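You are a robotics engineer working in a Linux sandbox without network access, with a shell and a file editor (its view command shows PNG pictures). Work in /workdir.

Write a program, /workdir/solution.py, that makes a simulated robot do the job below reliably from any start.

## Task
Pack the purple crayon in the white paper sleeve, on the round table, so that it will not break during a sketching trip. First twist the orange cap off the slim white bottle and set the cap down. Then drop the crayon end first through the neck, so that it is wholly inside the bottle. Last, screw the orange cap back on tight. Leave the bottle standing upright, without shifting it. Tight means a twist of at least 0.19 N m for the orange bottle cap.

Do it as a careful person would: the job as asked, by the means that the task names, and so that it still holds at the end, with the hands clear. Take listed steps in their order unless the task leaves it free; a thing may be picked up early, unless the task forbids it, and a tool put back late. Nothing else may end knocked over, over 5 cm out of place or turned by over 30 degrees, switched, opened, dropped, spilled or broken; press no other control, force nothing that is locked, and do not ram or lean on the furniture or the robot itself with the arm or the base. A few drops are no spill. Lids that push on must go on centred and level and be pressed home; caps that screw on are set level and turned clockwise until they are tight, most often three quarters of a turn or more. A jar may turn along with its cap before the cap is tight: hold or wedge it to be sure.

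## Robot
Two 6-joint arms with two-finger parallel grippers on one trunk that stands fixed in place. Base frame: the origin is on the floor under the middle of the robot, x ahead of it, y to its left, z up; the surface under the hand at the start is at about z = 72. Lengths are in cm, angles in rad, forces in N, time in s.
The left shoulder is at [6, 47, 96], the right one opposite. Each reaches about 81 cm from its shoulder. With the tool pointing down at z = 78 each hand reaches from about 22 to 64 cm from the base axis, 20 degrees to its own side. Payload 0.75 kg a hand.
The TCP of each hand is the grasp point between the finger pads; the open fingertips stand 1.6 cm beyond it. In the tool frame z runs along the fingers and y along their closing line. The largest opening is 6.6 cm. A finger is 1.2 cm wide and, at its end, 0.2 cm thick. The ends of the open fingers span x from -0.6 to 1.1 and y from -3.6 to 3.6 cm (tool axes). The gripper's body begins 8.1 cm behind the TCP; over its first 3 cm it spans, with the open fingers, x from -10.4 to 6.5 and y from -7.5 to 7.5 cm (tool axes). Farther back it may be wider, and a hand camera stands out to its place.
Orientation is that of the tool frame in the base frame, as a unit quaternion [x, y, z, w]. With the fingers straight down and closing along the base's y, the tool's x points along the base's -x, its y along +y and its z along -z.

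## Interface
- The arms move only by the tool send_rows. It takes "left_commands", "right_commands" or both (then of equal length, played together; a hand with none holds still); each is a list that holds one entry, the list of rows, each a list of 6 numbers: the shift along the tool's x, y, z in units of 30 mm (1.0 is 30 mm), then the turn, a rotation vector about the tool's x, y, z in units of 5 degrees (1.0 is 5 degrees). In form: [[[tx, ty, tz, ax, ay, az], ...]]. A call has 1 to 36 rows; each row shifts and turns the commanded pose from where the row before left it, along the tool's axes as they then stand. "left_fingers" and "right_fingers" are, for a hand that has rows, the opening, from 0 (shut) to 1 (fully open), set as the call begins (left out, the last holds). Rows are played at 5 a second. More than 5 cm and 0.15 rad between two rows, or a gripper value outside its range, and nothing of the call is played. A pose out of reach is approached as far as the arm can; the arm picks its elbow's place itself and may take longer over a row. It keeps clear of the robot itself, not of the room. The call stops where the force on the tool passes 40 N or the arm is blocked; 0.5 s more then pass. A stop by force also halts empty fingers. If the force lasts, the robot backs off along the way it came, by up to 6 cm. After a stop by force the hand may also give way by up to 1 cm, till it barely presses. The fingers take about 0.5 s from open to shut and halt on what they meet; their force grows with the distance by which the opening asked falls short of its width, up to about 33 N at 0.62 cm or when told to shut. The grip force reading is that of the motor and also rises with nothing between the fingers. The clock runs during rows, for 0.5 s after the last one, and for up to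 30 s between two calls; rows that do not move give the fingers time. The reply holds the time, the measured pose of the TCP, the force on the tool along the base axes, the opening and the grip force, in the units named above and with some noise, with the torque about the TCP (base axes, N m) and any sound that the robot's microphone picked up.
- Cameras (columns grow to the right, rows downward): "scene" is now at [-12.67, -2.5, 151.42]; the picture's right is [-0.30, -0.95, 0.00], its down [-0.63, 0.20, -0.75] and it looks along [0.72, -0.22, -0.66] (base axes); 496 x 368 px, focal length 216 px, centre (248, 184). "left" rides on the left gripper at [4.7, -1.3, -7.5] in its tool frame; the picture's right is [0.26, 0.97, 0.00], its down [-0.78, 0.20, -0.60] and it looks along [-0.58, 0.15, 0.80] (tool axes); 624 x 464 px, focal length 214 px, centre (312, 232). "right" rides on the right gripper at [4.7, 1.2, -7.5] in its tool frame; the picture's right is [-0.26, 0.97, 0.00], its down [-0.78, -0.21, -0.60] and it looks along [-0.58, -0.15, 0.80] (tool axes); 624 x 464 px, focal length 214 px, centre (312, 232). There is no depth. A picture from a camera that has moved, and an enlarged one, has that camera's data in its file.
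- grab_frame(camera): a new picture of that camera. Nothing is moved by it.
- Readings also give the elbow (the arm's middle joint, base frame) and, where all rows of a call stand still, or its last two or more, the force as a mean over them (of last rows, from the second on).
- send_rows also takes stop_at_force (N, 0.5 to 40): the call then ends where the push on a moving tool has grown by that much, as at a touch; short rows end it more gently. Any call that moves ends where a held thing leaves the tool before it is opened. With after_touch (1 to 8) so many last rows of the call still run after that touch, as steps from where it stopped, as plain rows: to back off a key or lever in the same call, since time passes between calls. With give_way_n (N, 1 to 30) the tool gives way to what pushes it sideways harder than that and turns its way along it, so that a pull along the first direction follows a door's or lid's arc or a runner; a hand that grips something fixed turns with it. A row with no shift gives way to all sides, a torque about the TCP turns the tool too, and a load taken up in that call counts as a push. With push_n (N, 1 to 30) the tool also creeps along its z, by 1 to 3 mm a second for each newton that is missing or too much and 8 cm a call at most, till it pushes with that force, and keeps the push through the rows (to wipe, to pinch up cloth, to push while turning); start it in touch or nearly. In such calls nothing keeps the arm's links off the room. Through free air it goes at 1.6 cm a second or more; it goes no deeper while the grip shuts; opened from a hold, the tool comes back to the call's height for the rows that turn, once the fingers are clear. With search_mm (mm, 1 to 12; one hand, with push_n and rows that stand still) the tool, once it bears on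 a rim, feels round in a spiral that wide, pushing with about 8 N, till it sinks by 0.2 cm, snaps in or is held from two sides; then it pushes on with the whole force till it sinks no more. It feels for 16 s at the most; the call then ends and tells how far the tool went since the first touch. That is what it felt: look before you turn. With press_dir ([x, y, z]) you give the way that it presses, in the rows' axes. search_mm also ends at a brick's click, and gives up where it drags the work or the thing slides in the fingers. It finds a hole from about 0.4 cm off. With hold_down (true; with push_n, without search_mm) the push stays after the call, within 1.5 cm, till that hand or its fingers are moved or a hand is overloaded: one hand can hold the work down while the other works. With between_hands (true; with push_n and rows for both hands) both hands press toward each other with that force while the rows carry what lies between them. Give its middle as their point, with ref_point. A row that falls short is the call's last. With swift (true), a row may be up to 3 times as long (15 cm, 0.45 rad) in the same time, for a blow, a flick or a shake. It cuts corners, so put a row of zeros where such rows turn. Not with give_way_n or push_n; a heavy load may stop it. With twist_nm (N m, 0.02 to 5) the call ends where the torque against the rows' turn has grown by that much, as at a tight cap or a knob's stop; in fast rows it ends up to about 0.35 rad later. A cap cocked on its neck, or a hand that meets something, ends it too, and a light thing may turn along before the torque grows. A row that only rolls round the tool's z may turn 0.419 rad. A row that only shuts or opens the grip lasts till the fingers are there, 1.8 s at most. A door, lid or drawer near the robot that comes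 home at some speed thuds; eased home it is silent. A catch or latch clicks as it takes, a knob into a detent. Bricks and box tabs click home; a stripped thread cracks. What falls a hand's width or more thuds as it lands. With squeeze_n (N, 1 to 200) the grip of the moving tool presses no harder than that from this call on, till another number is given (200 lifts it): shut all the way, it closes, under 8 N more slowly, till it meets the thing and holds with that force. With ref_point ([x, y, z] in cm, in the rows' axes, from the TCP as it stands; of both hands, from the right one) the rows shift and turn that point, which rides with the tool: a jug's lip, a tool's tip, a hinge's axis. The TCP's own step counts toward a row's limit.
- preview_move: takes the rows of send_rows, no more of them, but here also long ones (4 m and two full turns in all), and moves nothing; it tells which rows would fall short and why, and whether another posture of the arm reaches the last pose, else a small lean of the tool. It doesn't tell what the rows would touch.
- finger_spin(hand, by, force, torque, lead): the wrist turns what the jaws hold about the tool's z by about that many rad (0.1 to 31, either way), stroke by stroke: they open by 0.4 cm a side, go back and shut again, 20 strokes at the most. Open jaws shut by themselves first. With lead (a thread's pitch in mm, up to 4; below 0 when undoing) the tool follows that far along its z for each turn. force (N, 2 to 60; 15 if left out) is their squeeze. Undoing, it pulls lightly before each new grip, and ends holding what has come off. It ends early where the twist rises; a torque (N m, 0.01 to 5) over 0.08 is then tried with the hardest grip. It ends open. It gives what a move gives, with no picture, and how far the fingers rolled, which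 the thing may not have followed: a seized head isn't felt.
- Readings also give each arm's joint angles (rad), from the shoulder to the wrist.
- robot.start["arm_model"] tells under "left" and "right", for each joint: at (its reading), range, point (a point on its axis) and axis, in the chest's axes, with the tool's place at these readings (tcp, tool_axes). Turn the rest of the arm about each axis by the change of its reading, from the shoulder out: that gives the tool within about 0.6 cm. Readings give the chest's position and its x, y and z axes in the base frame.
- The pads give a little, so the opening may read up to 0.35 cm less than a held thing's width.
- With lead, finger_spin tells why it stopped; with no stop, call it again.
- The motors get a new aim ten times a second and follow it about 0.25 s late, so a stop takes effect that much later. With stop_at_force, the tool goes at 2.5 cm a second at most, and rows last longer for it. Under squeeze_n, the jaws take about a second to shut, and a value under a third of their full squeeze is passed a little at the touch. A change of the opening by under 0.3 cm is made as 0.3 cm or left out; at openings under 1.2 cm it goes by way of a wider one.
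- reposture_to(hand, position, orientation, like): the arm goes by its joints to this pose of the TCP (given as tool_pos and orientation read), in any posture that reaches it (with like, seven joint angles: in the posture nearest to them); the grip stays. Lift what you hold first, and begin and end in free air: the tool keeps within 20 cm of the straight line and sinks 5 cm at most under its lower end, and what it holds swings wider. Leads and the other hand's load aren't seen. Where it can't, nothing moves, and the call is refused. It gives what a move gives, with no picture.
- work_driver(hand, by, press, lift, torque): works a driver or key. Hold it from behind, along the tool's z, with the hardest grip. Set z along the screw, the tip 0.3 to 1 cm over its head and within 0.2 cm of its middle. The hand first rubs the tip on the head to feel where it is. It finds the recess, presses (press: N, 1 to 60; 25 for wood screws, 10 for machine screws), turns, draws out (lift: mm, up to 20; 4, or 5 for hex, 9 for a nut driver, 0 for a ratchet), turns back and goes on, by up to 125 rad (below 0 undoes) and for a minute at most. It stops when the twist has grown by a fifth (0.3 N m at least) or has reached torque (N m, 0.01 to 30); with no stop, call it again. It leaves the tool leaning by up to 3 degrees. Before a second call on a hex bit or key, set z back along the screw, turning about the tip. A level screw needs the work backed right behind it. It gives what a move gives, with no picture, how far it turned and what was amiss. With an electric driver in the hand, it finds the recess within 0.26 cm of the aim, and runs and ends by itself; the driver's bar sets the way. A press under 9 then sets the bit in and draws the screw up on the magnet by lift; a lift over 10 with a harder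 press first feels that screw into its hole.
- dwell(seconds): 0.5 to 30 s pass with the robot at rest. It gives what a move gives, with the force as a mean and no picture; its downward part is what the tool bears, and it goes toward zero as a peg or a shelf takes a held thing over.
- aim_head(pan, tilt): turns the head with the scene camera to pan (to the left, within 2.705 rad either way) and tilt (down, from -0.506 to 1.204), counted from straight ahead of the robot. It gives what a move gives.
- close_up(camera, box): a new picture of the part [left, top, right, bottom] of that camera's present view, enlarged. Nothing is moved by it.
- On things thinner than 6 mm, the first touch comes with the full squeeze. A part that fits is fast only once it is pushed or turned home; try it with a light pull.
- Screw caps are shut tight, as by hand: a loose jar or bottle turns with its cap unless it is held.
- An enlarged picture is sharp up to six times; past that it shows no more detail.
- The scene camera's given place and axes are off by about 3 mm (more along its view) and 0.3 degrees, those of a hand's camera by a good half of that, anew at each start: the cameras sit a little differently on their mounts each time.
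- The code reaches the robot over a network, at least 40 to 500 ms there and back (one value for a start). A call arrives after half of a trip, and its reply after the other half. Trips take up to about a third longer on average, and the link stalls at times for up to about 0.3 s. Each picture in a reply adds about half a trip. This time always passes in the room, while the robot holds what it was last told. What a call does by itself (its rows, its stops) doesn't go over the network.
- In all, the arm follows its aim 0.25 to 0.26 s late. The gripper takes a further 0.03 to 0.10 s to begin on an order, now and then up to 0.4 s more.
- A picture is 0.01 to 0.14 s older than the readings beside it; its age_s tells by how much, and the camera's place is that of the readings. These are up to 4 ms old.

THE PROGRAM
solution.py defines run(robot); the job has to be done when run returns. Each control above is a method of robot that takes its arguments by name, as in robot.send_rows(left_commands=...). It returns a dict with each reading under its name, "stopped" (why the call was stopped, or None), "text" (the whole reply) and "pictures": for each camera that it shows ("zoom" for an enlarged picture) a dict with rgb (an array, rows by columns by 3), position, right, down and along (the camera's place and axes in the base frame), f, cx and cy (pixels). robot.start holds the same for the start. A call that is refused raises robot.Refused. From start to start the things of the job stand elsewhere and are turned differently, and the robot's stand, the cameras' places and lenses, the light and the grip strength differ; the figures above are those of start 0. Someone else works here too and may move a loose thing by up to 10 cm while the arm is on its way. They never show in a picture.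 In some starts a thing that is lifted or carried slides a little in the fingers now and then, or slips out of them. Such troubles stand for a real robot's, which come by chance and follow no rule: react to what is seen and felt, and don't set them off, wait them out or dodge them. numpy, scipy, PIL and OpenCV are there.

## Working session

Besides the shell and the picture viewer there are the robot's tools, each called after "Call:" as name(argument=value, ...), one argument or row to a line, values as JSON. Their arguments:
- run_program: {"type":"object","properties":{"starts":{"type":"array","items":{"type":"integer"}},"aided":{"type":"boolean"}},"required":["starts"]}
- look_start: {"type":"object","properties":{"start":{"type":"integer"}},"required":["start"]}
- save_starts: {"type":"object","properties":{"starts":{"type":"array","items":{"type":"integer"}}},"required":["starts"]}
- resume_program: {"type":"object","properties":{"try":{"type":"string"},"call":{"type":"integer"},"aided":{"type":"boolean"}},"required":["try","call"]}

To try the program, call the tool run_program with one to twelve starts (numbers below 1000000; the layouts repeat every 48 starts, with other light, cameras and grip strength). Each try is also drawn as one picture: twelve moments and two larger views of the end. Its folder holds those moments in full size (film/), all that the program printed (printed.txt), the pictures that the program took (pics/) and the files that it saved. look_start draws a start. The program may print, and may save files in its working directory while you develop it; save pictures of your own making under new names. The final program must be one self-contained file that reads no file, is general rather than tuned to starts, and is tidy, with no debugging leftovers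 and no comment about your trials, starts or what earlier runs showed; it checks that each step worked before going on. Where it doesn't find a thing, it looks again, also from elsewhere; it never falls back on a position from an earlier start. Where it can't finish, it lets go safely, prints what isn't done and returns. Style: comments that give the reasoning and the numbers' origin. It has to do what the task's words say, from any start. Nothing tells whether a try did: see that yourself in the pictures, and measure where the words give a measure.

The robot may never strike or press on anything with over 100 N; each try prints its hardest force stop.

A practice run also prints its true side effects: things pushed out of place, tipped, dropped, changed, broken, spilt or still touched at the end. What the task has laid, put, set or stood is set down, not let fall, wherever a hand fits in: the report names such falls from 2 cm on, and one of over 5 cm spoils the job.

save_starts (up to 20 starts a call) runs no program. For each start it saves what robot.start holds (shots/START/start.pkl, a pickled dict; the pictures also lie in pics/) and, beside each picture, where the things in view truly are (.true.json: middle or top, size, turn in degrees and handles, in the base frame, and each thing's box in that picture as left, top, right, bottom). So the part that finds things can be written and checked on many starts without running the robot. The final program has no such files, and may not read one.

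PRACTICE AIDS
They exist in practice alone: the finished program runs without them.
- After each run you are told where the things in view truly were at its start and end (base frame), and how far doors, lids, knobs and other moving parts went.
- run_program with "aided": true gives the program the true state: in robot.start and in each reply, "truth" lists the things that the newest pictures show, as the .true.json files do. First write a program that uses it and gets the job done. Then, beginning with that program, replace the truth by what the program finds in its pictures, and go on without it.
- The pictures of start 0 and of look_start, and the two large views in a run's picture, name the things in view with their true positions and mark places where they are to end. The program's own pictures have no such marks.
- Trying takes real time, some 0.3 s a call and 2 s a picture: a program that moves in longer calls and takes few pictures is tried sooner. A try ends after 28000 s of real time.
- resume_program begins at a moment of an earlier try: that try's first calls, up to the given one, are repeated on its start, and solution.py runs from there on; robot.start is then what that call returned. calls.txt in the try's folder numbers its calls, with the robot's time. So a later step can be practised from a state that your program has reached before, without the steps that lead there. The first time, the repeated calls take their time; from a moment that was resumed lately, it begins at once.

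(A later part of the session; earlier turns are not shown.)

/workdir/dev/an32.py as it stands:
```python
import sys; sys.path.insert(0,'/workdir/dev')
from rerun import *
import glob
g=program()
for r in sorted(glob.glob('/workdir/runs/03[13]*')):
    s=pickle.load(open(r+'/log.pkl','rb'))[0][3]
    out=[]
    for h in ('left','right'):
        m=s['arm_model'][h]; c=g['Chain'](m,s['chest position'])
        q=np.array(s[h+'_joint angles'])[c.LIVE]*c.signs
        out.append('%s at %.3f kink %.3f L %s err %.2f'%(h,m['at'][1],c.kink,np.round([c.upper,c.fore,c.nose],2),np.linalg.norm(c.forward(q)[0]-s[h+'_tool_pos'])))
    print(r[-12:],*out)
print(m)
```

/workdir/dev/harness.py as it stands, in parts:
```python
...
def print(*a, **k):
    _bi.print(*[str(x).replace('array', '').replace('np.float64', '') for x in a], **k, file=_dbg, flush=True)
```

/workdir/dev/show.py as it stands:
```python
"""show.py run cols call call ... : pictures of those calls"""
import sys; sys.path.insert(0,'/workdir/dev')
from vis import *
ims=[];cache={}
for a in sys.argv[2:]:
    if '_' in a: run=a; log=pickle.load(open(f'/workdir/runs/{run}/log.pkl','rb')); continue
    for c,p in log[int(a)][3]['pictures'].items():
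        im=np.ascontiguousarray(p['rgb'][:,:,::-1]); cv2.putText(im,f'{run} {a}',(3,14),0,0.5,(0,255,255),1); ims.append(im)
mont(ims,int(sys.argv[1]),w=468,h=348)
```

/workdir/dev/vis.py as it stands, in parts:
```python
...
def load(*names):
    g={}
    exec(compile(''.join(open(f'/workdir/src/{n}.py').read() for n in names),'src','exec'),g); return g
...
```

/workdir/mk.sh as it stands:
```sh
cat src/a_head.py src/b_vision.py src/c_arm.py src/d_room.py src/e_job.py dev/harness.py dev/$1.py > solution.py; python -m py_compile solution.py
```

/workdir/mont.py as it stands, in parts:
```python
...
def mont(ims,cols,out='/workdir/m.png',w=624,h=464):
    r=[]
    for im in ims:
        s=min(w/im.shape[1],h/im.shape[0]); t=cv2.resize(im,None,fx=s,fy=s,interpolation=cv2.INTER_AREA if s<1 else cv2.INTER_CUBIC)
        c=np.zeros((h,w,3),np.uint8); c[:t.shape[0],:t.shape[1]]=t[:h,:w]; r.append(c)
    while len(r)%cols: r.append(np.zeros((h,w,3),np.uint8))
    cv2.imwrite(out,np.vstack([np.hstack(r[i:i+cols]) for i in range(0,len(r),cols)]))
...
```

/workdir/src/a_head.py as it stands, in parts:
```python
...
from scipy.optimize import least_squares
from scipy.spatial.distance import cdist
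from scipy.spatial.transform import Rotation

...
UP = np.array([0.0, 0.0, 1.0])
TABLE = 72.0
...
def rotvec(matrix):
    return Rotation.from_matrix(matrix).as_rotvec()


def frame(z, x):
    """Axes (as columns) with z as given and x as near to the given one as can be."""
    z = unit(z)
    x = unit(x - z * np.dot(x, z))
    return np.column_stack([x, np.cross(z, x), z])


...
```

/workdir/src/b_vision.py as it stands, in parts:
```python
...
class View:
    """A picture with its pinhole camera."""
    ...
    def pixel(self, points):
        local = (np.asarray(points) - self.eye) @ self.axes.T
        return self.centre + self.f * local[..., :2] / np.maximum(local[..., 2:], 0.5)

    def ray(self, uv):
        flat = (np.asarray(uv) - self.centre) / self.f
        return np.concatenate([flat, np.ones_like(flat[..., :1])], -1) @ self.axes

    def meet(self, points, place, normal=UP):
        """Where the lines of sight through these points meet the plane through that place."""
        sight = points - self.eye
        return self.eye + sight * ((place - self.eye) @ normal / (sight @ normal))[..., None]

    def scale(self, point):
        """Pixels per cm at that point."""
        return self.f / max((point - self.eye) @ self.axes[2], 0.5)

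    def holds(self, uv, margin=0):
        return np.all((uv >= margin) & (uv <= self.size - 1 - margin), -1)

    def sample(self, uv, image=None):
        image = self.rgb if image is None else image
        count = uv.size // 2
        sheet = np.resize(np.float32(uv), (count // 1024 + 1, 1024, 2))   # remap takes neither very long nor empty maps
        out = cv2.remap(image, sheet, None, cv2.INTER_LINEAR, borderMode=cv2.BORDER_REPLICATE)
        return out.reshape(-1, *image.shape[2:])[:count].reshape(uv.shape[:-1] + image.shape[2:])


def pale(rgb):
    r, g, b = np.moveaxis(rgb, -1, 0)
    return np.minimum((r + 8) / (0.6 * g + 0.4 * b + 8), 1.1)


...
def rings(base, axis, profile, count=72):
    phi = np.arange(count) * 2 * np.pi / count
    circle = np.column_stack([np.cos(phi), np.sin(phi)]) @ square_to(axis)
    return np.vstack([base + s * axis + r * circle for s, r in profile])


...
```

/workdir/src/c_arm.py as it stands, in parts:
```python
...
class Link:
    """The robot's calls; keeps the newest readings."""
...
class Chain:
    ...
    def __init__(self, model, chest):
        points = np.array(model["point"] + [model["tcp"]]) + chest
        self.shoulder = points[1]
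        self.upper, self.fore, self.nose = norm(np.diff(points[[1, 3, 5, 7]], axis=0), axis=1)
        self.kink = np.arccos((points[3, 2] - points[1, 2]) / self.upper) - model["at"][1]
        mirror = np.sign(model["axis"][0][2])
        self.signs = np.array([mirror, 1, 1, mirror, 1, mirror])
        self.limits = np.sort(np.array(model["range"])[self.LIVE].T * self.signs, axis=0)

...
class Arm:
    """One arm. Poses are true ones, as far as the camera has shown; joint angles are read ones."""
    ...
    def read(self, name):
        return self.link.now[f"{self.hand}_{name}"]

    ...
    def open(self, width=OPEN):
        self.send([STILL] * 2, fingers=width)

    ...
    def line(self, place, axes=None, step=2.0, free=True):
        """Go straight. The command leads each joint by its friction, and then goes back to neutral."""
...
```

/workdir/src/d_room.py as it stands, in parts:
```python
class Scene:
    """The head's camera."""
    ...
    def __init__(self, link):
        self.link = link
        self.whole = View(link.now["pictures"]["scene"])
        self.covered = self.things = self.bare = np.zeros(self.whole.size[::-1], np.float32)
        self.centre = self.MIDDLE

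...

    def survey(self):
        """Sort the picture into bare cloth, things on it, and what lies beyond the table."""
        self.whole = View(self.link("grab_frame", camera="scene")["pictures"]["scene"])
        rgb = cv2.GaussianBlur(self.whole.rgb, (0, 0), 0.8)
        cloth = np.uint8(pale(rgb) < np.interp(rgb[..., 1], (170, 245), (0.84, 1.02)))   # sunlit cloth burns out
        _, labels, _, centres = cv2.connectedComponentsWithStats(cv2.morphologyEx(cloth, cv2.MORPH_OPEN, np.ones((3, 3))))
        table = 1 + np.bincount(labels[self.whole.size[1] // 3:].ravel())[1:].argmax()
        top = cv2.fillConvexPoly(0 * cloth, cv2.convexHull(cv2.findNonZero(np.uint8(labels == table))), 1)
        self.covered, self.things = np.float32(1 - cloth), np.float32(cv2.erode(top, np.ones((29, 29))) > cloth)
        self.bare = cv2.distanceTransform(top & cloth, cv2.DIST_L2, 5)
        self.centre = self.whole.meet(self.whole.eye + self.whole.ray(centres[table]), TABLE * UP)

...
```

```bash
cd /workdir; python - <<'EOF'
s=open('src/c_arm.py').read()
s=s.replace('''        self.kink = np.arccos((points[3, 2] - points[1, 2]) / self.upper) - model["at"][1]
''','''        upper = points[3] - points[1]
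        self.kink = np.arctan2(upper @ np.cross(model["axis"][1], UP), upper[2]) - model["at"][1]
''')
open('src/c_arm.py','w').write(s)
EOF
python dev/an32.py | grep -E "start2[789]|start25"; for s in 31 33; do echo "=== $s"; sed -n '/^grasp/,/in hand/p' runs/033_start$s/dbg.txt | grep -v "locate [12]"| cut -c1-210 | head -64; done
```

```text
/031_start25 left at -0.068 kink 0.196 L [30.58 29.99 19.98] err 0.08 right at -0.079 kink 0.196 L [30.59 29.99 19.97] err 0.03
/033_start27 left at 0.380 kink 0.196 L [30.59 30.   19.98] err 0.06 right at 0.058 kink 0.196 L [30.58 30.   19.97] err 0.03
/033_start28 left at 0.639 kink 0.196 L [30.59 30.   19.98] err 0.06 right at -0.304 kink 0.196 L [30.59 30.   19.97] err 0.03
/033_start29 left at 0.660 kink 0.196 L [30.59 30.   19.97] err 0.03 right at -0.245 kink 0.196 L [30.59 30.01 19.98] err 0.05
=== 31
grasp left 0.125 22 1 14.975962044072315
  travel left [-1.2   0.71  1.39  0.46  1.28  1.04] stops 2 7.9
    locate 3 (([26.6 ,  6.58, 72.49]), ([1., 1., 1.]))
  #111 send_rows None ["left hand out of reach, approached as far as the arm can: row 4 (row 4: the arm would meet the robot's body; short by 0.8 cm and 0.0 rad)"]
    settle left [-0.03 -0.1   0.85] [-0.05 -0.26  0.43]
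  #112 send_rows None ["left hand out of reach, approached as far as the arm can: row 1 (row 1: the arm would meet the robot's body; short by 0.7 cm and 0.017 rad)"]
    settle left [-0.03 -0.08  0.81] [-0.07 -0.24  0.42]
    locate 3 (([26.6 ,  6.59, 72.63]), ([1., 1., 1.]))
  #115 send_rows None ["left hand out of reach, approached as far as the arm can: row 1 (row 1: the arm would meet the robot's body; short by 0.5 cm and 0.017 rad)"]
    settle left [-0.   -0.01  2.54] [-0.05 -0.17  0.36]
    settle left [0.04 0.35 1.62] [ 0.86 -0.16  0.6 ]
    settle left [0.03 0.21 1.24] [ 0.6  -0.09  0.45]
  #118 send_rows None ["left hand out of reach, approached as far as the arm can: row 2 (row 2: the arm would meet the robot's body; short by 0.6 cm and 0.0 rad)"]
    settle left [0.04 0.4  1.29] [ 1.01 -0.18  0.91]
  #119 send_rows None ["left hand out of reach, approached as far as the arm can: row 4 (row 4: the arm would meet the robot's body; short by 0.3 cm and 0.0 rad)"]
    sink [-0.1   0.91  2.27] [-2.6, 4.1, 5.4]
pack: the left fingers read 0.0 cm on a thing of 0.84 cm
  travel left [-0.47 -0.45  2.01  0.07  1.65  0.04] stops 2 10.9
    locate 3 (([26.66,  5.6 , 72.42]), ([1. , 1. , 0.8]))
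    locate 3 (([26.46,  5.43, 72.42]), ([0.89, 1.  , 0.88]))
grasp left 0.125 22 1 15.023578863188323
  travel left [-1.21  0.71  1.39  0.46  1.28  1.04] stops 2 7.9
    locate 3 (([26.64,  6.56, 72.52]), ([1., 1., 1.]))
    settle left [ 0.12 -0.04 -1.5 ] [-0.54 -0.02 -0.03]
  #133 send_rows None ["left hand out of reach, approached as far as the arm can: row 2 (row 2: the arm would meet the robot's body; short by 1.4 cm and 0.0 rad)"]
    settle left [ 0.17 -0.48 -1.61] [-1.85 -0.21 -0.34]
  #134 send_rows None ["left hand out of reach, approached as far as the arm can: row 2 (row 2: the arm would meet the robot's body; short by 1.7 cm and 0.035 rad)"]
    settle left [ 0.32 -1.49 -1.71] [-4.52 -0.62 -1.1 ]
    settle left [ 0.24 -1.56 -1.68] [-4.71 -0.37 -1.15]
    locate 3 (([26.69,  6.45, 72.72]), ([1., 1., 1.]))
  #138 send_rows None ["left hand out of reach, approached as far as the arm can: row 1 (row 1: the arm would meet the robot's body; short by 1.9 cm and 0.052 rad)"]
    settle left [ 0.31 -1.87  0.15] [-5.58 -0.59 -2.31]
  #139 send_rows None ["left hand out of reach, approached as far as the arm can: row 1 (row 1: the arm would meet the robot's body; short by 1.8 cm and 0.087 rad)"]
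    settle left [ 0.3  -1.93  0.19] [-5.68 -0.62 -2.35]
  #140 send_rows None ["left hand out of reach, approached as far as the arm can: row 1 (row 1: the arm would meet the robot's body; short by 1.8 cm and 0.087 rad)"]
    settle left [ 0.31 -1.96  0.2 ] [-5.73 -0.63 -2.34]
  #141 send_rows None ["left hand out of reach, approached as far as the arm can: row 1 (row 1: the arm would meet the robot's body; short by 1.8 cm and 0.087 rad)"]
    settle left [ 0.31 -1.98  0.2 ] [-5.76 -0.64 -2.35]
  #142 send_rows None ["left hand out of reach, approached as far as the arm can: row 1 (row 1: the arm would meet the robot's body; short by 1.8 cm and 0.087 rad)"]
    sink [ 0.34 -2.01  1.61] [-4.3, 10.6, 3.9]
pack: the left fingers read 0.0 cm on a thing of 0.84 cm
  #145 send_rows None ["left hand out of reach, approached as far as the arm can: row 1 (row 1: the arm would meet the robot's body; short by 3.4 cm and 0.122 rad)"]
  travel left [-0.47 -0.45  2.01  0.07  1.65  0.04] stops 2 1.1
    locate 3 (([26.57,  5.35, 72.42]), ([1., 1., 1.]))
    locate 3 (([26.55,  5.34, 72.42]), ([0.9 , 1.  , 0.86]))
grasp left 0.125 22 1 14.918611542905534
  travel left [-1.21  0.71  1.38  0.46  1.29  1.03] stops 2 7.9
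    locate 3 (([26.78,  6.44, 72.58]), ([1., 1., 1.]))
  #155 send_rows None ["left hand out of reach, approached as far as the arm can: row 4 (row 4: the arm would meet the robot's body; short by 1.4 cm and 0.017 rad)"]
    settle left [-0.54 -0.45  0.59] [0.96 0.97 1.76]
    settle left [-0.16 -0.03  0.32] [1.04 0.83 1.66]
    settle left [-0.22  0.09  0.15] [1.15 0.96 1.3 ]
    settle left [-0.16  0.24  0.03] [1.29 0.52 1.02]
    locate 3 (([26.68,  6.44, 72.63]), ([1., 1., 1.]))
  #161 send_rows None ["left hand out of reach, approached as far as the arm can: row 1 (row 1: the arm would meet the robot's body; short by 0.5 cm and 0.017 rad)"]
    settle left [-0.18  0.49  1.93] [1.78 0.77 1.28]
  #162 send_rows None ["left hand out of reach, approached as far as the arm can: row 1 (row 1: the arm would meet the robot's body; short by 1.2 cm and 0.052 rad)"]
    settle left [-0.22  0.56  1.94] [1.96 0.87 1.42]
  #163 send_rows None ["left hand out of reach, approached as far as the arm can: row 1 (row 1: the arm would meet the robot's body; short by 1.4 cm and 0.07 rad)"]
    settle left [-0.22  0.57  1.93] [1.98 0.88 1.43]
  #164 send_rows None ["left hand out of reach, approached as far as the arm can: row 1 (row 1: the arm would meet the robot's body; short by 1.4 cm and 0.07 rad)"]
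    settle left [-0.22  0.58  1.92] [2.   0.89 1.43]
  #165 send_rows None ["left hand out of reach, approached as far as the arm can: row 1 (row 1: the arm would meet the robot's body; short by 1.4 cm and 0.07 rad)"]
    sink [-0.22  0.59  3.31] [-0.7, 2.7, 3.6]
=== 33
grasp left 0.16455078 22 1 11.282708709222234
  travel left [-0.64  0.72  1.34 -0.45  1.16 -1.28] stops 2 7.9
    locate 3 (([43.86, 12.3 , 72.44]), ([1. , 1. , 0.8]))
    settle left [ 0.07 -0.03  0.33] [-0.33 -0.13 -0.23]
    locate 3 (([43.86, 12.38, 72.29]), ([1., 1., 1.]))
    settle left [0.   0.09 0.07] [ 0.18  0.16 -0.06]
    sink [ 0.24 -0.18  0.17] [0.7, -0.7, -1.6]
    sink [ 0.28 -0.21  0.53] [2.4, -0.7, 3.7]
    sink [ 0.3  -0.21  0.92] [6.5, -2.6, 8.6]
pack: the left fingers read 1.43 cm on a thing of 0.84 cm
  travel left [-0.45 -0.54  2.15 -0.02  1.55  0.05] stops 2 7.0
    locate 3 (([43.51, 12.41, 72.42]), ([0.83, 1.  , 0.83]))
    locate 3 (([43.51, 12.42, 72.42]), ([0.91, 1.  , 0.6 ]))
grasp left 0.16455078 22 1 11.27262357274435
  travel left [-0.64  0.72  1.34 -0.45  1.16 -1.28] stops 2 7.9
    locate 3 (([43.84, 12.32, 72.44]), ([1. , 1. , 0.9]))
    settle left [-0.05 -0.08  0.43] [-0.27 -0.26 -0.06]
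    locate 3 (([43.87, 12.38, 72.31]), ([0.97, 1.  , 1.  ]))
    settle left [0.13 0.03 0.15] [-0.03 -0.14  0.18]
    sink [-0.01 -0.13  0.16] [-1.0, 0.3, 2.1]
    sink [ 0.18 -0.19  0.53] [-7.0, 4.3, 2.9]
    sink [ 0.2  -0.22  0.91] [-16.2, 13.1, 6.6]
#140 crayon left t 248.9 pos [42.07  9.84 73.31] F [-5.4, 5.4, 8.1] M [0.13, 0.4, -0.16] w 0.7 20.2 q [0.637, 0.895, 0.0, 1.316, 0.487, 1.012, 1.192]
   truth [('empty ', [45.8, -6.8, 79.5], -104.0, 0), ('orange', [44.5, -24.6, 73.2], 4.0, 0), ('crayon', [40.8, 9.0, 72.4], -131.0, 106)]
  travel left [-1.08  0.63  1.35 -1.68 -0.54  1.46] stops 3 2.5
   refused [-0.86  0.6   1.41 -1.06  0.33  0.1 ] [-1.08  0.63  1.35 -1.68 -0.54  1.46]
  travel right [ 0.31  0.42  1.33  0.78  1.36 -0.99] stops 2 5.8
  watch (([-0.05,  0.18, -0.11]), ([1.  , 0.85]))
    held [0.   0.24 0.  ] [0.94 0.65 0.85]
  travel right [ 0.73 -0.23  2.23  0.15  0.32 -0.18] stops 2 4.3
  watch (([ 0.08,  0.07, -0.16]), ([1.  , 0.89]))
    held [0. 0. 0.] [0.73 0.32 0.56]
  in hand [[-3.24, 0.0, -0.24], [5.29, 0.0, 3.2]] -> [[-3.3, 0.31, -0.11], [5.24, 0.39, 3.31]] mid [0.26 0.33 9.47] lean [ 0.  -0.2] cross 44
```

```bash
cd /workdir; grep -c "out of reach" runs/02[6-9]*/dbg.txt runs/03*/dbg.txt | grep -v ":0"; python - <<'EOF'
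import sys; sys.path.insert(0,'/workdir/dev')
from rerun import *
import glob
for r in sorted(glob.glob('/workdir/runs/03[13]*')):
    n=pickle.load(open(r+'/notes.pkl','rb'))
    d=np.array([x[-1] for x in n]); print(r[-12:],np.abs(d).max(0))
log=pickle.load(open('/workdir/runs/033_start27/log.pkl','rb'))
print([(i,e[0],e[2].get('camera')) for i,e in enumerate(log) if 98<i<122])
EOF
python dev/show.py 3 033_start27 0 110 112 130 132; ls runs/033_start27/film
```

```text
runs/033_start29/dbg.txt:1
runs/033_start31/dbg.txt:20
/031_start10 [0.002 0.008 0.005 0.008 0.004 0.007]
/031_start13 [0.001 0.006 0.004 0.003 0.004 0.005]
/031_start17 [0.001 0.005 0.004 0.003 0.003 0.002]
/031_start19 [0.003 0.005 0.006 0.004 0.006 0.006]
/031_start20 [0.002 0.004 0.007 0.005 0.006 0.003]
/031_start23 [0.002 0.004 0.005 0.005 0.005 0.005]
/031_start24 [0.001 0.004 0.005 0.009 0.003 0.008]
/031_start25 [0.003 0.006 0.003 0.004 0.005 0.004]
/031_start26 [0.002 0.006 0.006 0.006 0.004 0.003]
s/031_start8 [0.002 0.004 0.006 0.003 0.007 0.006]
/033_start27 [0.003 0.014 0.006 0.007 0.003 0.007]
/033_start28 [0.004 0.106 0.151 0.009 0.123 0.005]
/033_start29 [0.003 0.049 0.052 0.006 0.049 0.005]
/033_start30 [0.001 0.004 0.003 0.005 0.003 0.006]
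/033_start31 [0.007 0.033 0.027 0.033 0.072 0.033]
/033_start32 [0.002 0.004 0.006 0.006 0.005 0.005]
/033_start33 [0.002 0.006 0.007 0.005 0.005 0.005]
/033_start49 [0.001 0.005 0.004 0.002 0.003 0.004]
/033_start51 [0.002 0.011 0.005 0.008 0.004 0.004]
/033_start54 [0.004 0.006 0.005 0.006 0.004 0.003]
[(99, 'send_rows', None), (100, 'reposture_to', None), (101, 'reposture_to', None), (102, 'close_up', 'scene'), (103, 'close_up', 'scene'), (104, 'close_up', 'scene'), (105, 'close_up', 'scene'), (106, 'grab_frame', 'scene'), (107, 'close_up', 'scene'), (108, 'close_up', 'scene'), (109, 'reposture_to', None), (110, 'close_up', 'left'), (111, 'send_rows', None), (112, 'close_up', 'left'), (113, 'send_rows', None), (114, 'send_rows', None), (115, 'send_rows', None), (116, 'send_rows', None), (117, 'send_rows', None), (118, 'send_rows', None), (119, 'send_rows', None), (120, 'send_rows', None), (121, 'send_rows', None)]
00_0s.png
01_23s.png
02_58s.png
03_77s.png
04_97s.png
05_128s.png
06_153s.png
07_194s.png
08_215s.png
09_248s.png
10_306s.png
11_325s.png
```

View /workdir/m.png

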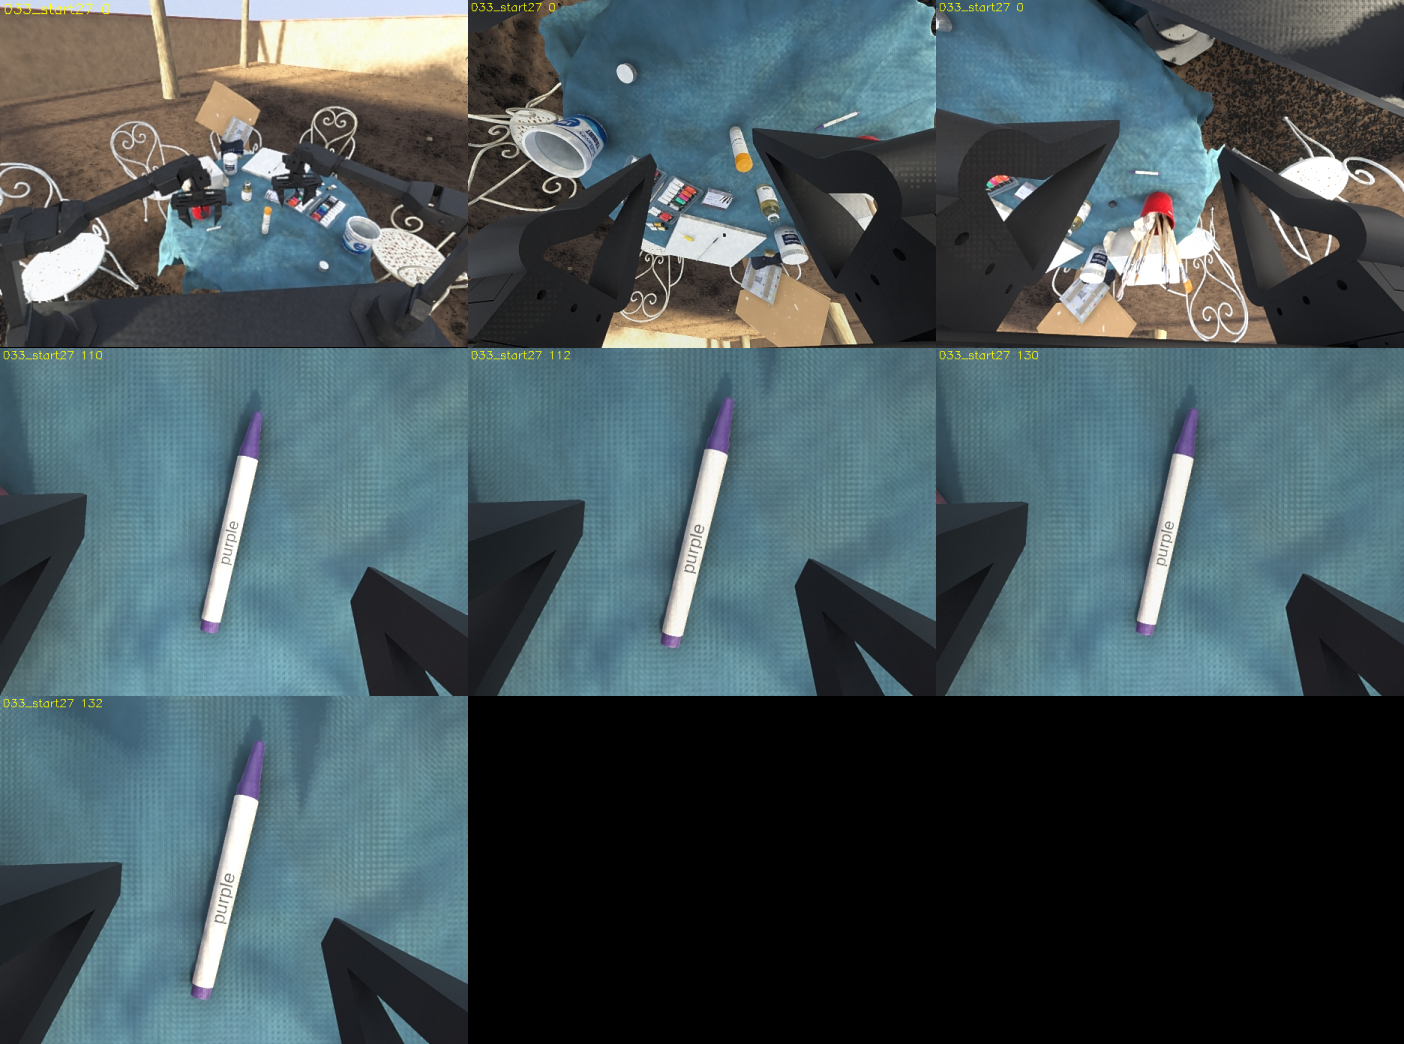

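```bash
cd /workdir; python - <<'EOF'
import pickle,glob,numpy as np
seen={}
for r in sorted(glob.glob('/workdir/runs/033_start27'))+sorted(glob.glob('/workdir/runs/033_start3[123]')):
    log=pickle.load(open(r+'/log.pkl','rb'))
    for e in log:
        for t in e[3].get('truth',[]) or []:
            seen.setdefault((t['name'],) if 'tube' not in t['name'] else (t['name'],round(t['centre'][0])),t)
for k,t in seen.items(): print({a:b for a,b in t.items() if a not in('box','boxes')})
EOF
cat > dev/body.py <<'EOF'

def run(robot):
    link = Link(robot); arm = Arm(link, 'left')
    import re
    for name, xdir in (('cam toward robot', -1), ('rear toward robot', 1)):
      for y in (10, 30):
        for z in (50, 60, 65, 70, 74, 78, 82, 86, 90, 94):
            axes = frame(-UP, np.array([xdir, 0.01, 0.]))
            def rows(poses):
                out = []; p, R = arm.aim
                for place, ax in poses:
                    out.append([float(v) for v in np.append(R.T @ (place - p) / 3, np.degrees(rotvec(R.T @ ax)) / 5)]); p, R = place, ax
                return out
            side = frame(-UP, np.array([0, 1., 0]))
            poses = [(np.array([40., y, 100]), side), (np.array([40., y, 100]), axes), (np.array([40., y, z]), axes)] + [(np.array([x, y, z]), axes) for x in np.arange(38, 6, -1.)]
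            t = robot.preview_move(left_commands=[rows(poses)])['text']
            print(name, y, z, t[:260].replace('\n', ' | '))
EOF
sh mk.sh body
```

```text
{'name': 'empty varnish bottle', 'centre': [49.4, -19.2, 79.5], 'size': [3.0, 3.0, 15.0], 'yaw': -1.0, 'tilt': 0, 'foot_top_z': [72.0, 87.0]}
{'name': 'crayon', 'centre': [52.5, 5.3, 72.4], 'size': [9.2, 0.8, 0.8], 'yaw': -77.0, 'tilt': 0, 'foot_top_z': [72.0, 72.8]}
{'name': 'orange bottle cap', 'centre': [49.4, -19.2, 86.6], 'size': [3.1, 3.1, 2.4], 'yaw': -1.0, 'tilt': 0, 'foot_top_z': [85.4, 87.8]}
{'name': 'white bottle cap', 'centre': [30.0, -40.0, 73.1], 'size': [3.4, 3.4, 2.2], 'yaw': -135.0, 'tilt': 0, 'foot_top_z': [72.0, 74.2]}
{'name': 'narrow white paintbrush', 'centre': [62.2, 11.1, 79.2], 'size': [2.8, 0.9, 16.5], 'yaw': -157.0, 'tilt': 36, 'foot_top_z': [71.8, 86.6]}
{'name': 'black round paintbrush', 'centre': [67.0, 8.5, 84.4], 'size': [1.0, 1.0, 25.6], 'yaw': -153.0, 'tilt': 20, 'foot_top_z': [72.2, 96.7]}
{'name': 'water tub', 'centre': [39.8, -59.0, 78.2], 'size': [12.7, 12.4, 12.4], 'yaw': -153.0, 'tilt': 0, 'foot_top_z': [72.0, 84.4]}
{'name': 'paint tube', 'centre': [54.6, -48.5, 72.7], 'size': [2.3, 1.7, 9.4], 'yaw': 130.0, 'tilt': 85, 'foot_top_z': [71.4, 74.0]}
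{'name': 'linseed oil bottle', 'centre': [72.8, -12.8, 79.1], 'size': [5.8, 5.7, 14.3], 'yaw': -170.0, 'tilt': 0, 'foot_top_z': [72.0, 86.3]}
{'name': 'paint tube', 'centre': [65.3, -38.9, 72.7], 'size': [2.3, 1.7, 9.4], 'yaw': 131.0, 'tilt': 85, 'foot_top_z': [71.4, 74.0]}
{'name': 'tube cap', 'centre': [68.8, -35.8, 73.1], 'size': [1.4, 1.4, 1.2], 'yaw': 131.0, 'tilt': 85, 'foot_top_z': [72.4, 73.9]}
{'name': 'paint tube', 'centre': [66.6, -40.8, 72.7], 'size': [2.3, 1.7, 9.4], 'yaw': 131.0, 'tilt': 85, 'foot_top_z': [71.4, 74.0]}
{'name': 'tube cap', 'centre': [70.2, -37.7, 73.1], 'size': [1.4, 1.4, 1.2], 'yaw': 131.0, 'tilt': 85, 'foot_top_z': [72.4, 73.9]}
{'name': 'charcoal box', 'centre': [74.1, -29.4, 73.0], 'size': [9.4, 7.8, 2.0], 'yaw': -123.0, 'tilt': 0, 'foot_top_z': [72.0, 74.0]}
{'name': 'charcoal box tray', 'centre': [74.1, -29.4, 72.6], 'handles': [[71.5, -33.3, 73.0]], 'moves': 'slides', 'axis': [-0.54, -0.84, 0.0], 'now': 0.0, 'shut_open': [0.0, 8.2]}
{'name': 'paint tube', 'centre': [56.2, -50.3, 72.7], 'size': [2.3, 1.7, 9.4], 'yaw': 130.0, 'tilt': 85, 'foot_top_z': [71.4, 74.0]}
{'name': 'dark putty eraser', 'centre': [69.0, -2.8, 72.9], 'corners': [[69.2, -4.2, 72.7], [70.4, -2.8, 72.7], [68.8, -1.4, 72.7], [67.5, -2.9, 72.7]], 'top_z': 73.7}
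{'name': 'paint tube', 'centre': [68.3, -42.4, 72.7], 'size': [2.3, 1.7, 9.4], 'yaw': 131.0, 'tilt': 85, 'foot_top_z': [71.4, 74.0]}
{'name': 'tube cap', 'centre': [71.9, -39.3, 73.1], 'size': [1.4, 1.4, 1.2], 'yaw': 131.0, 'tilt': 85, 'foot_top_z': [72.4, 73.9]}
{'name': 'fine round paintbrush', 'centre': [67.3, 9.6, 83.2], 'size': [0.6, 0.6, 22.0], 'yaw': -130.0, 'tilt': 10, 'foot_top_z': [72.3, 94.1]}
{'name': 'capped round paintbrush', 'centre': [68.4, 10.0, 85.7], 'size': [1.1, 1.1, 27.9], 'yaw': -147.0, 'tilt': 18, 'foot_top_z': [72.2, 99.2]}
{'name': 'wide white paintbrush', 'centre': [65.2, 11.2, 79.3], 'size': [4.5, 0.9, 16.0], 'yaw': -138.0, 'tilt': 32, 'foot_top_z': [71.6, 87.0]}
{'name': 'brown round paintbrush', 'centre': [67.7, 9.9, 82.8], 'size': [0.8, 0.8, 23.6], 'yaw': -130.0, 'tilt': 29, 'foot_top_z': [72.2, 93.3]}
{'name': 'paint tube', 'centre': [57.8, -52.0, 72.7], 'size': [2.3, 1.7, 9.4], 'yaw': 130.0, 'tilt': 85, 'foot_top_z': [71.4, 74.0]}
{'name': 'paint tube', 'centre': [59.1, -54.0, 72.7], 'size': [2.3, 1.7, 9.4], 'yaw': 130.0, 'tilt': 85, 'foot_top_z': [71.4, 74.0]}
{'name': 'red brush pot', 'centre': [63.2, 12.6, 77.0], 'size': [11.1, 11.1, 10.0], 'yaw': -135.0, 'tilt': 0, 'foot_top_z': [72.0, 82.0]}
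{'name': 'orange round paintbrush', 'centre': [68.5, 12.1, 84.0], 'size': [1.0, 1.0, 24.4], 'yaw': -142.0, 'tilt': 18, 'foot_top_z': [72.2, 95.8]}
{'name': 'wide orange flat paintbrush', 'centre': [65.4, 18.2, 83.9], 'size': [2.7, 1.2, 29.6], 'yaw': -107.0, 'tilt': 40, 'foot_top_z': [71.6, 96.2]}
{'name': 'medium flat paintbrush', 'centre': [67.2, 15.0, 82.1], 'size': [1.5, 1.0, 26.0], 'yaw': -99.0, 'tilt': 43, 'foot_top_z': [71.9, 92.2]}
{'name': 'dark flat paintbrush', 'centre': [66.9, 16.8, 83.5], 'size': [1.3, 1.0, 27.4], 'yaw': -115.0, 'tilt': 37, 'foot_top_z': [72.0, 94.9]}
{'name': 'small dark flat paintbrush', 'centre': [66.5, 16.0, 81.7], 'size': [0.7, 0.7, 22.1], 'yaw': -114.0, 'tilt': 33, 'foot_top_z': [72.2, 91.2]}
{'name': 'paint tube', 'centre': [69.9, -44.2, 72.7], 'size': [2.3, 1.7, 9.4], 'yaw': 131.0, 'tilt': 85, 'foot_top_z': [71.4, 74.0]}
{'name': 'tube cap', 'centre': [73.4, -41.1, 73.1], 'size': [1.4, 1.4, 1.2], 'yaw': 131.0, 'tilt': 85, 'foot_top_z': [72.4, 73.9]}
{'name': 'paint tube', 'centre': [60.9, -55.6, 72.7], 'size': [2.3, 1.7, 9.4], 'yaw': 130.0, 'tilt': 85, 'foot_top_z': [71.4, 74.0]}
```

Call:
run_program(
  starts=[31],
  aided=true,
)

```text
start 31: the program ran to its end; ended at 3 s after 40 calls; force stops 0; side effects: none; picture: runs/034_start31/film.png
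truly, at the start (base frame, cm): empty varnish bottle middle [52.4, -3.6, 79.5], turned -50.0 degrees; crayon middle [30.6, 8.4, 72.4], turned 43.0 degrees; orange bottle cap middle [52.4, -3.6, 86.6], turned -50.0 degrees; white bottle cap middle [30.0, -40.0, 73.1], turned -135.0 degrees
truly, at the end (base frame, cm): empty varnish bottle middle [52.4, -3.6, 79.5], turned -50.0 degrees; crayon middle [30.6, 8.4, 72.4], turned 43.0 degrees; orange bottle cap middle [52.4, -3.6, 86.6], turned -50.0 degrees; white bottle cap middle [30.0, -40.0, 73.1], turned -135.0 degrees
```

```bash
cd /workdir; sh mk.sh full; cut -c1-250 runs/034*/dbg.txt
```

```text
cam toward robot 10 50 left hand would fall short: row 3, 4, 5, 6, 7, 8, 9, 10, 11, 12, 13, 14, 15, 16, 17, 18, 19, 20, 21, 22, 23, 24, 25, 26, 27, 28, 29, 30, 31, 32, 33, 34, 35 (row 3: joint 2 at its end (1 is at the shoulder); short by 7.9 cm and 
cam toward robot 10 60 left hand would fall short: row 22, 23, 24, 25, 26, 27, 28, 29, 30, 31, 32, 33, 34, 35 (row 22: the arm would meet the robot's body; short by 1.2 cm and 0.0 rad; no clear posture reaches the last pose from here)
cam toward robot 10 65 left hand would fall short: row 22, 23, 24, 25, 26, 27, 28, 29, 30, 31, 32, 33, 34, 35 (row 22: the arm would meet the robot's body; short by 0.5 cm and 0.0 rad; no clear posture reaches the last pose from here)
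cam toward robot 10 70 left hand would fall short: row 19, 20, 21, 22, 23, 24, 25, 26, 27, 28, 29, 30, 31, 32, 33, 34, 35 (row 19: the arm would meet the robot's body; short by 1.0 cm and 0.0 rad; no clear posture reaches the last pose from here)
cam toward robot 10 74 left hand would fall short: row 19, 20, 21, 22, 23, 24, 25, 26, 27, 28, 29, 30, 31, 32, 33, 34, 35 (row 19: the arm would meet the robot's body; short by 1.1 cm and 0.0 rad; no clear posture reaches the last pose from here)
cam toward robot 10 78 left hand would fall short: row 22, 23, 24, 25, 26, 27, 28, 29, 30, 31, 32, 33, 34, 35 (row 22: the arm would meet the robot's body; short by 0.4 cm and 0.0 rad; no clear posture reaches the last pose from here)
cam toward robot 10 82 left hand would fall short: row 24, 25, 26, 27, 28, 29, 30, 31, 32, 33, 34, 35 (row 24: the arm would meet the robot's body; short by 0.8 cm and 0.0 rad; no clear posture reaches the last pose from here)
cam toward robot 10 86 every row is in reach
cam toward robot 10 90 every row is in reach
cam toward robot 10 94 every row is in reach
cam toward robot 30 50 left hand would fall short: row 3, 4, 5, 6, 7, 8, 9, 10, 11, 12, 13, 14, 15, 16, 17, 18, 19, 20, 21, 22, 23, 24, 25, 26, 27, 28, 29, 30, 31, 32, 33, 34, 35 (row 3: joint 2 at its end (1 is at the shoulder); short by 1.3 cm and 
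cam toward robot 30 60 left hand would fall short: row 16, 17, 18, 19, 22, 23, 24, 25, 26, 27, 28, 29, 30, 31, 32, 33, 34, 35 (row 16: the arm can't take that pose from this posture; short by 1.0 cm and 0.0 rad; no clear posture reaches the last pose
cam toward robot 30 65 left hand would fall short: row 22, 23, 24, 25, 26, 27, 28, 29, 30, 31, 32, 33, 34, 35 (row 22: the arm would meet the robot's body; short by 0.5 cm and 0.0 rad; no clear posture reaches the last pose from here)
cam toward robot 30 70 left hand would fall short: row 19, 20, 21, 22, 23, 24, 25, 26, 27, 28, 29, 30, 31, 32, 33, 34, 35 (row 19: the arm would meet the robot's body; short by 1.0 cm and 0.0 rad; no clear posture reaches the last pose from here)
cam toward robot 30 74 left hand would fall short: row 19, 20, 21, 22, 23, 24, 25, 26, 27, 28, 29, 30, 31, 32, 33, 34, 35 (row 19: the arm would meet the robot's body; short by 1.1 cm and 0.0 rad; no clear posture reaches the last pose from here)
cam toward robot 30 78 left hand would fall short: row 22, 23, 24, 25, 26, 27, 28, 29, 30, 31, 32, 33, 34, 35 (row 22: the arm would meet the robot's body; short by 0.4 cm and 0.0 rad; no clear posture reaches the last pose from here)
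cam toward robot 30 82 left hand would fall short: row 24, 25, 26, 27, 28, 29, 30, 31, 32, 33, 34, 35 (row 24: the arm would meet the robot's body; short by 1.0 cm and 0.0 rad; no clear posture reaches the last pose from here)
cam toward robot 30 86 every row is in reach
cam toward robot 30 90 every row is in reach
cam toward robot 30 94 every row is in reach
rear toward robot 10 50 left hand would fall short: row 3, 4, 5, 6, 7, 8, 9, 10, 11, 12, 13, 14, 15, 16, 17, 18, 19, 20, 21, 22, 23, 24, 25, 26, 27, 28, 29, 30, 31, 32, 33, 34, 35 (row 3: joint 2 at its end (1 is at the shoulder); short by 7.9 cm and
rear toward robot 10 60 left hand would fall short: row 22, 23, 24, 25, 26, 27, 28, 29, 30, 31, 32, 33, 34, 35 (row 22: the arm would meet the robot's body; short by 1.2 cm and 0.0 rad; no clear posture reaches the last pose from here)
rear toward robot 10 65 left hand would fall short: row 14, 15, 16, 17, 18, 19, 20, 21, 22, 23, 24, 25, 26, 27, 28, 29, 30, 31, 32, 33, 34, 35 (row 14: the arm would meet the robot's body; short by 1.0 cm and 0.0 rad; no clear posture reaches the las
rear toward robot 10 70 left hand would fall short: row 14, 15, 16, 17, 18, 19, 20, 21, 22, 23, 24, 25, 26, 27, 28, 29, 30, 31, 32, 33, 34, 35 (row 14: the arm would meet the robot's body; short by 1.0 cm and 0.0 rad; no clear posture reaches the las
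rear toward robot 10 74 left hand would fall short: row 21, 22, 23, 24, 25, 26, 27, 28, 29, 30, 31, 32, 33, 34, 35 (row 21: the arm would meet the robot's body; short by 0.5 cm and 0.0 rad; no clear posture reaches the last pose from here)
rear toward robot 10 78 left hand would fall short: row 23, 24, 25, 26, 27, 28, 29, 30, 31, 32, 33, 34, 35 (row 23: the arm would meet the robot's body; short by 1.1 cm and 0.0 rad; no clear posture reaches the last pose from here)
rear toward robot 10 82 left hand would fall short: row 24, 25, 26, 27, 28, 29, 30, 31, 32, 33, 34, 35 (row 24: the arm would meet the robot's body; short by 0.6 cm and 0.0 rad; no clear posture reaches the last pose from here)
rear toward robot 10 86 every row is in reach
rear toward robot 10 90 every row is in reach
rear toward robot 10 94 every row is in reach
rear toward robot 30 50 left hand would fall short: row 3, 4, 5, 6, 7, 8, 9, 10, 11, 12, 13, 14, 15, 16, 17, 18, 19, 20, 21, 22, 23, 24, 25, 26, 27, 28, 29, 30, 31, 32, 33, 34, 35 (row 3: joint 2 at its end (1 is at the shoulder); short by 1.3 cm and
rear toward robot 30 60 left hand would fall short: row 16, 22, 23, 24, 25, 26, 27, 28, 29, 30, 31, 32, 33, 34, 35 (row 16: joint 6 at its end (1 is at the shoulder); short by 0.6 cm and 0.017 rad; no clear posture reaches the last pose from here)
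rear toward robot 30 65 left hand would fall short: row 14, 15, 16, 17, 18, 19, 20, 21, 22, 23, 24, 25, 26, 27, 28, 29, 30, 31, 32, 33, 34, 35 (row 14: the arm would meet the robot's body; short by 0.9 cm and 0.0 rad; no clear posture reaches the las
rear toward robot 30 70 left hand would fall short: row 14, 15, 16, 17, 18, 19, 20, 21, 22, 23, 24, 25, 26, 27, 28, 29, 30, 31, 32, 33, 34, 35 (row 14: the arm would meet the robot's body; short by 1.0 cm and 0.0 rad; no clear posture reaches the las
rear toward robot 30 74 left hand would fall short: row 21, 22, 23, 24, 25, 26, 27, 28, 29, 30, 31, 32, 33, 34, 35 (row 21: the arm would meet the robot's body; short by 0.5 cm and 0.0 rad; no clear posture reaches the last pose from here)
rear toward robot 30 78 left hand would fall short: row 22, 23, 24, 25, 26, 27, 28, 29, 30, 31, 32, 33, 34, 35 (row 22: the arm would meet the robot's body; short by 0.4 cm and 0.0 rad; no clear posture reaches the last pose from here)
rear toward robot 30 82 left hand would fall short: row 24, 25, 26, 27, 28, 29, 30, 31, 32, 33, 34, 35 (row 24: the arm would meet the robot's body; short by 0.8 cm and 0.0 rad; no clear posture reaches the last pose from here)
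rear toward robot 30 86 every row is in reach
rear toward robot 30 90 every row is in reach
rear toward robot 30 94 every row is in reach
```

```bash
cd /workdir; cp -r src old/src_0500; python - <<'EOF'
s=open('src/a_head.py').read()
s=s.replace("from scipy.spatial.distance import cdist\n","from scipy.spatial import cKDTree\nfrom scipy.spatial.distance import cdist\n")
open('src/a_head.py','w').write(s)

s=open('src/d_room.py').read()
s=s.replace('''        self.covered = self.things = self.bare = np.zeros(self.whole.size[::-1], np.float32)
''','''        self.bare = self.solid = None
''')
a=s.index('    def survey(self):')
s=s[:a]+'''    def survey(self, known):
        """Map the bare cloth, and the room that things other than the known ones (point sets) may fill."""
        view = self.whole = View(self.link("grab_frame", camera="scene")["pictures"]["scene"])
        rgb = cv2.GaussianBlur(view.rgb, (0, 0), 0.8)
        cloth = np.uint8(pale(rgb) < np.interp(rgb[..., 1], (170, 245), (0.84, 1.02)))   # sunlit cloth burns out
        _, labels, _, centres = cv2.connectedComponentsWithStats(cv2.morphologyEx(cloth, cv2.MORPH_OPEN, np.ones((3, 3))))
        table = 1 + np.bincount(labels[view.size[1] // 3:].ravel())[1:].argmax()
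        top = cv2.fillConvexPoly(0 * cloth, cv2.convexHull(cv2.findNonZero(np.uint8(labels == table))), 1)
        self.bare = cv2.distanceTransform(top & cloth, cv2.DIST_L2, 5)
        self.centre = view.meet(view.eye + view.ray(centres[table]), TABLE * UP)
        for points in known:
            hull = cv2.convexHull(np.int32(view.pixel(points).round()))
            cv2.polylines(cv2.fillConvexPoly(cloth, hull, 1), [hull], True, 1, 4)
        # a thing may stand wherever the cloth is hidden, and be as tall as no cloth shows behind it
        cells = around(self.MIDDLE, 45, 1.0)
        cells = cells[view.sample(view.pixel(cells), cv2.erode(top, np.ones((15, 15)))) > 0]
        columns = cells[:, None] + np.arange(28)[:, None] * UP
        self.solid = cKDTree(columns[np.cumprod(view.sample(view.pixel(columns), np.float32(cloth)) < 0.5, 1) > 0])

    def room_at(self, places):
        """How far (cm) the cloth is bare round these places on the table."""
        uv = self.whole.pixel(places)
        return self.whole.sample(uv, self.bare) / self.whole.scale(self.MIDDLE) * self.whole.holds(uv)

    def gap(self, points):
        """The least distance from these points to the other things on the table, up to 5 cm."""
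        return 5.0 if self.solid is None else min(self.solid.query(points, distance_upper_bound=5)[0].min(), 5.0)
'''
open('src/d_room.py','w').write(s)
s=open('src/a_head.py').read()
s+='''

def around(middle, radius, step):
    """A square grid of places on the table."""
    return np.insert(middle[:2] + np.mgrid[-radius:radius:step, -radius:radius:step].reshape(2, -1).T, 2, TABLE, axis=1)
'''
open('src/a_head.py','w').write(s)
EOF
cat > dev/an33.py <<'EOF'
import sys; sys.path.insert(0,'/workdir/dev')
from rerun import *
g=load('a_head','b_vision','c_arm','d_room'); globals().update({k:v for k,v in g.items() if not k.startswith('__')})
ims=[]
for run in sys.argv[1:]:
    log=pickle.load(open(f'/workdir/runs/{run}/log.pkl','rb'))
    e=next(e for e in log if e[0]=='grab_frame' )
    T={t['name']:t for t in log[0][3]['truth']}
    class L:
        now=log[0][3]
        def __call__(s,*a,**k): return e[3]
    sc=Scene(L())
    foot=np.array(T['empty varnish bottle']['centre'][:2]+[72.]); c=T['crayon']; ax=np.array([np.cos(np.radians(c['yaw'])),np.sin(np.radians(c['yaw'])),0])
    sc.survey([rings(foot,UP,[(0,1.5),(16,1.5)]),rings(np.array(c['centre'])-4.6*ax,ax,[(0,.45),(9.2,.45)])])
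    P=sc.solid.data; H=np.zeros((91,91))
    for p in P: H[int(round(91-p[0])),int(round(45-p[1]))]=max(H[int(round(91-p[0])),int(round(45-p[1]))],p[2]-71)
    im=cv2.resize(cv2.applyColorMap(np.uint8(H*9),cv2.COLORMAP_JET),(348,348),interpolation=cv2.INTER_NEAREST)
    pt=lambda p:(int((45.5-p[1])*348/91),int((91.5-p[0])*348/91))
    cv2.circle(im,pt(foot),6,(255,255,255),1); cv2.line(im,pt(np.array(c['centre'])-4.6*ax),pt(np.array(c['centre'])+4.6*ax),(255,255,255),2)
    w=next(t['centre'] for e2 in log for t in e2[3].get('truth',[]) if t['name']=='white bottle cap'); pot=np.array(w)+[33.2,52.6,0]
    cv2.circle(im,pt(pot),int(5.55*348/91),(255,255,255),1)
    ims+= [np.ascontiguousarray(cv2.resize(e[3]['pictures']['scene']['rgb'][60:330,100:370,::-1],(348,348))),im]
mont(ims,4,w=348,h=348)
EOF
python dev/an33.py 033_start27 033_start30 033_start31 033_start33 031_start23 033_start51 031_start17 031_start26
```

```text
(no output)
```

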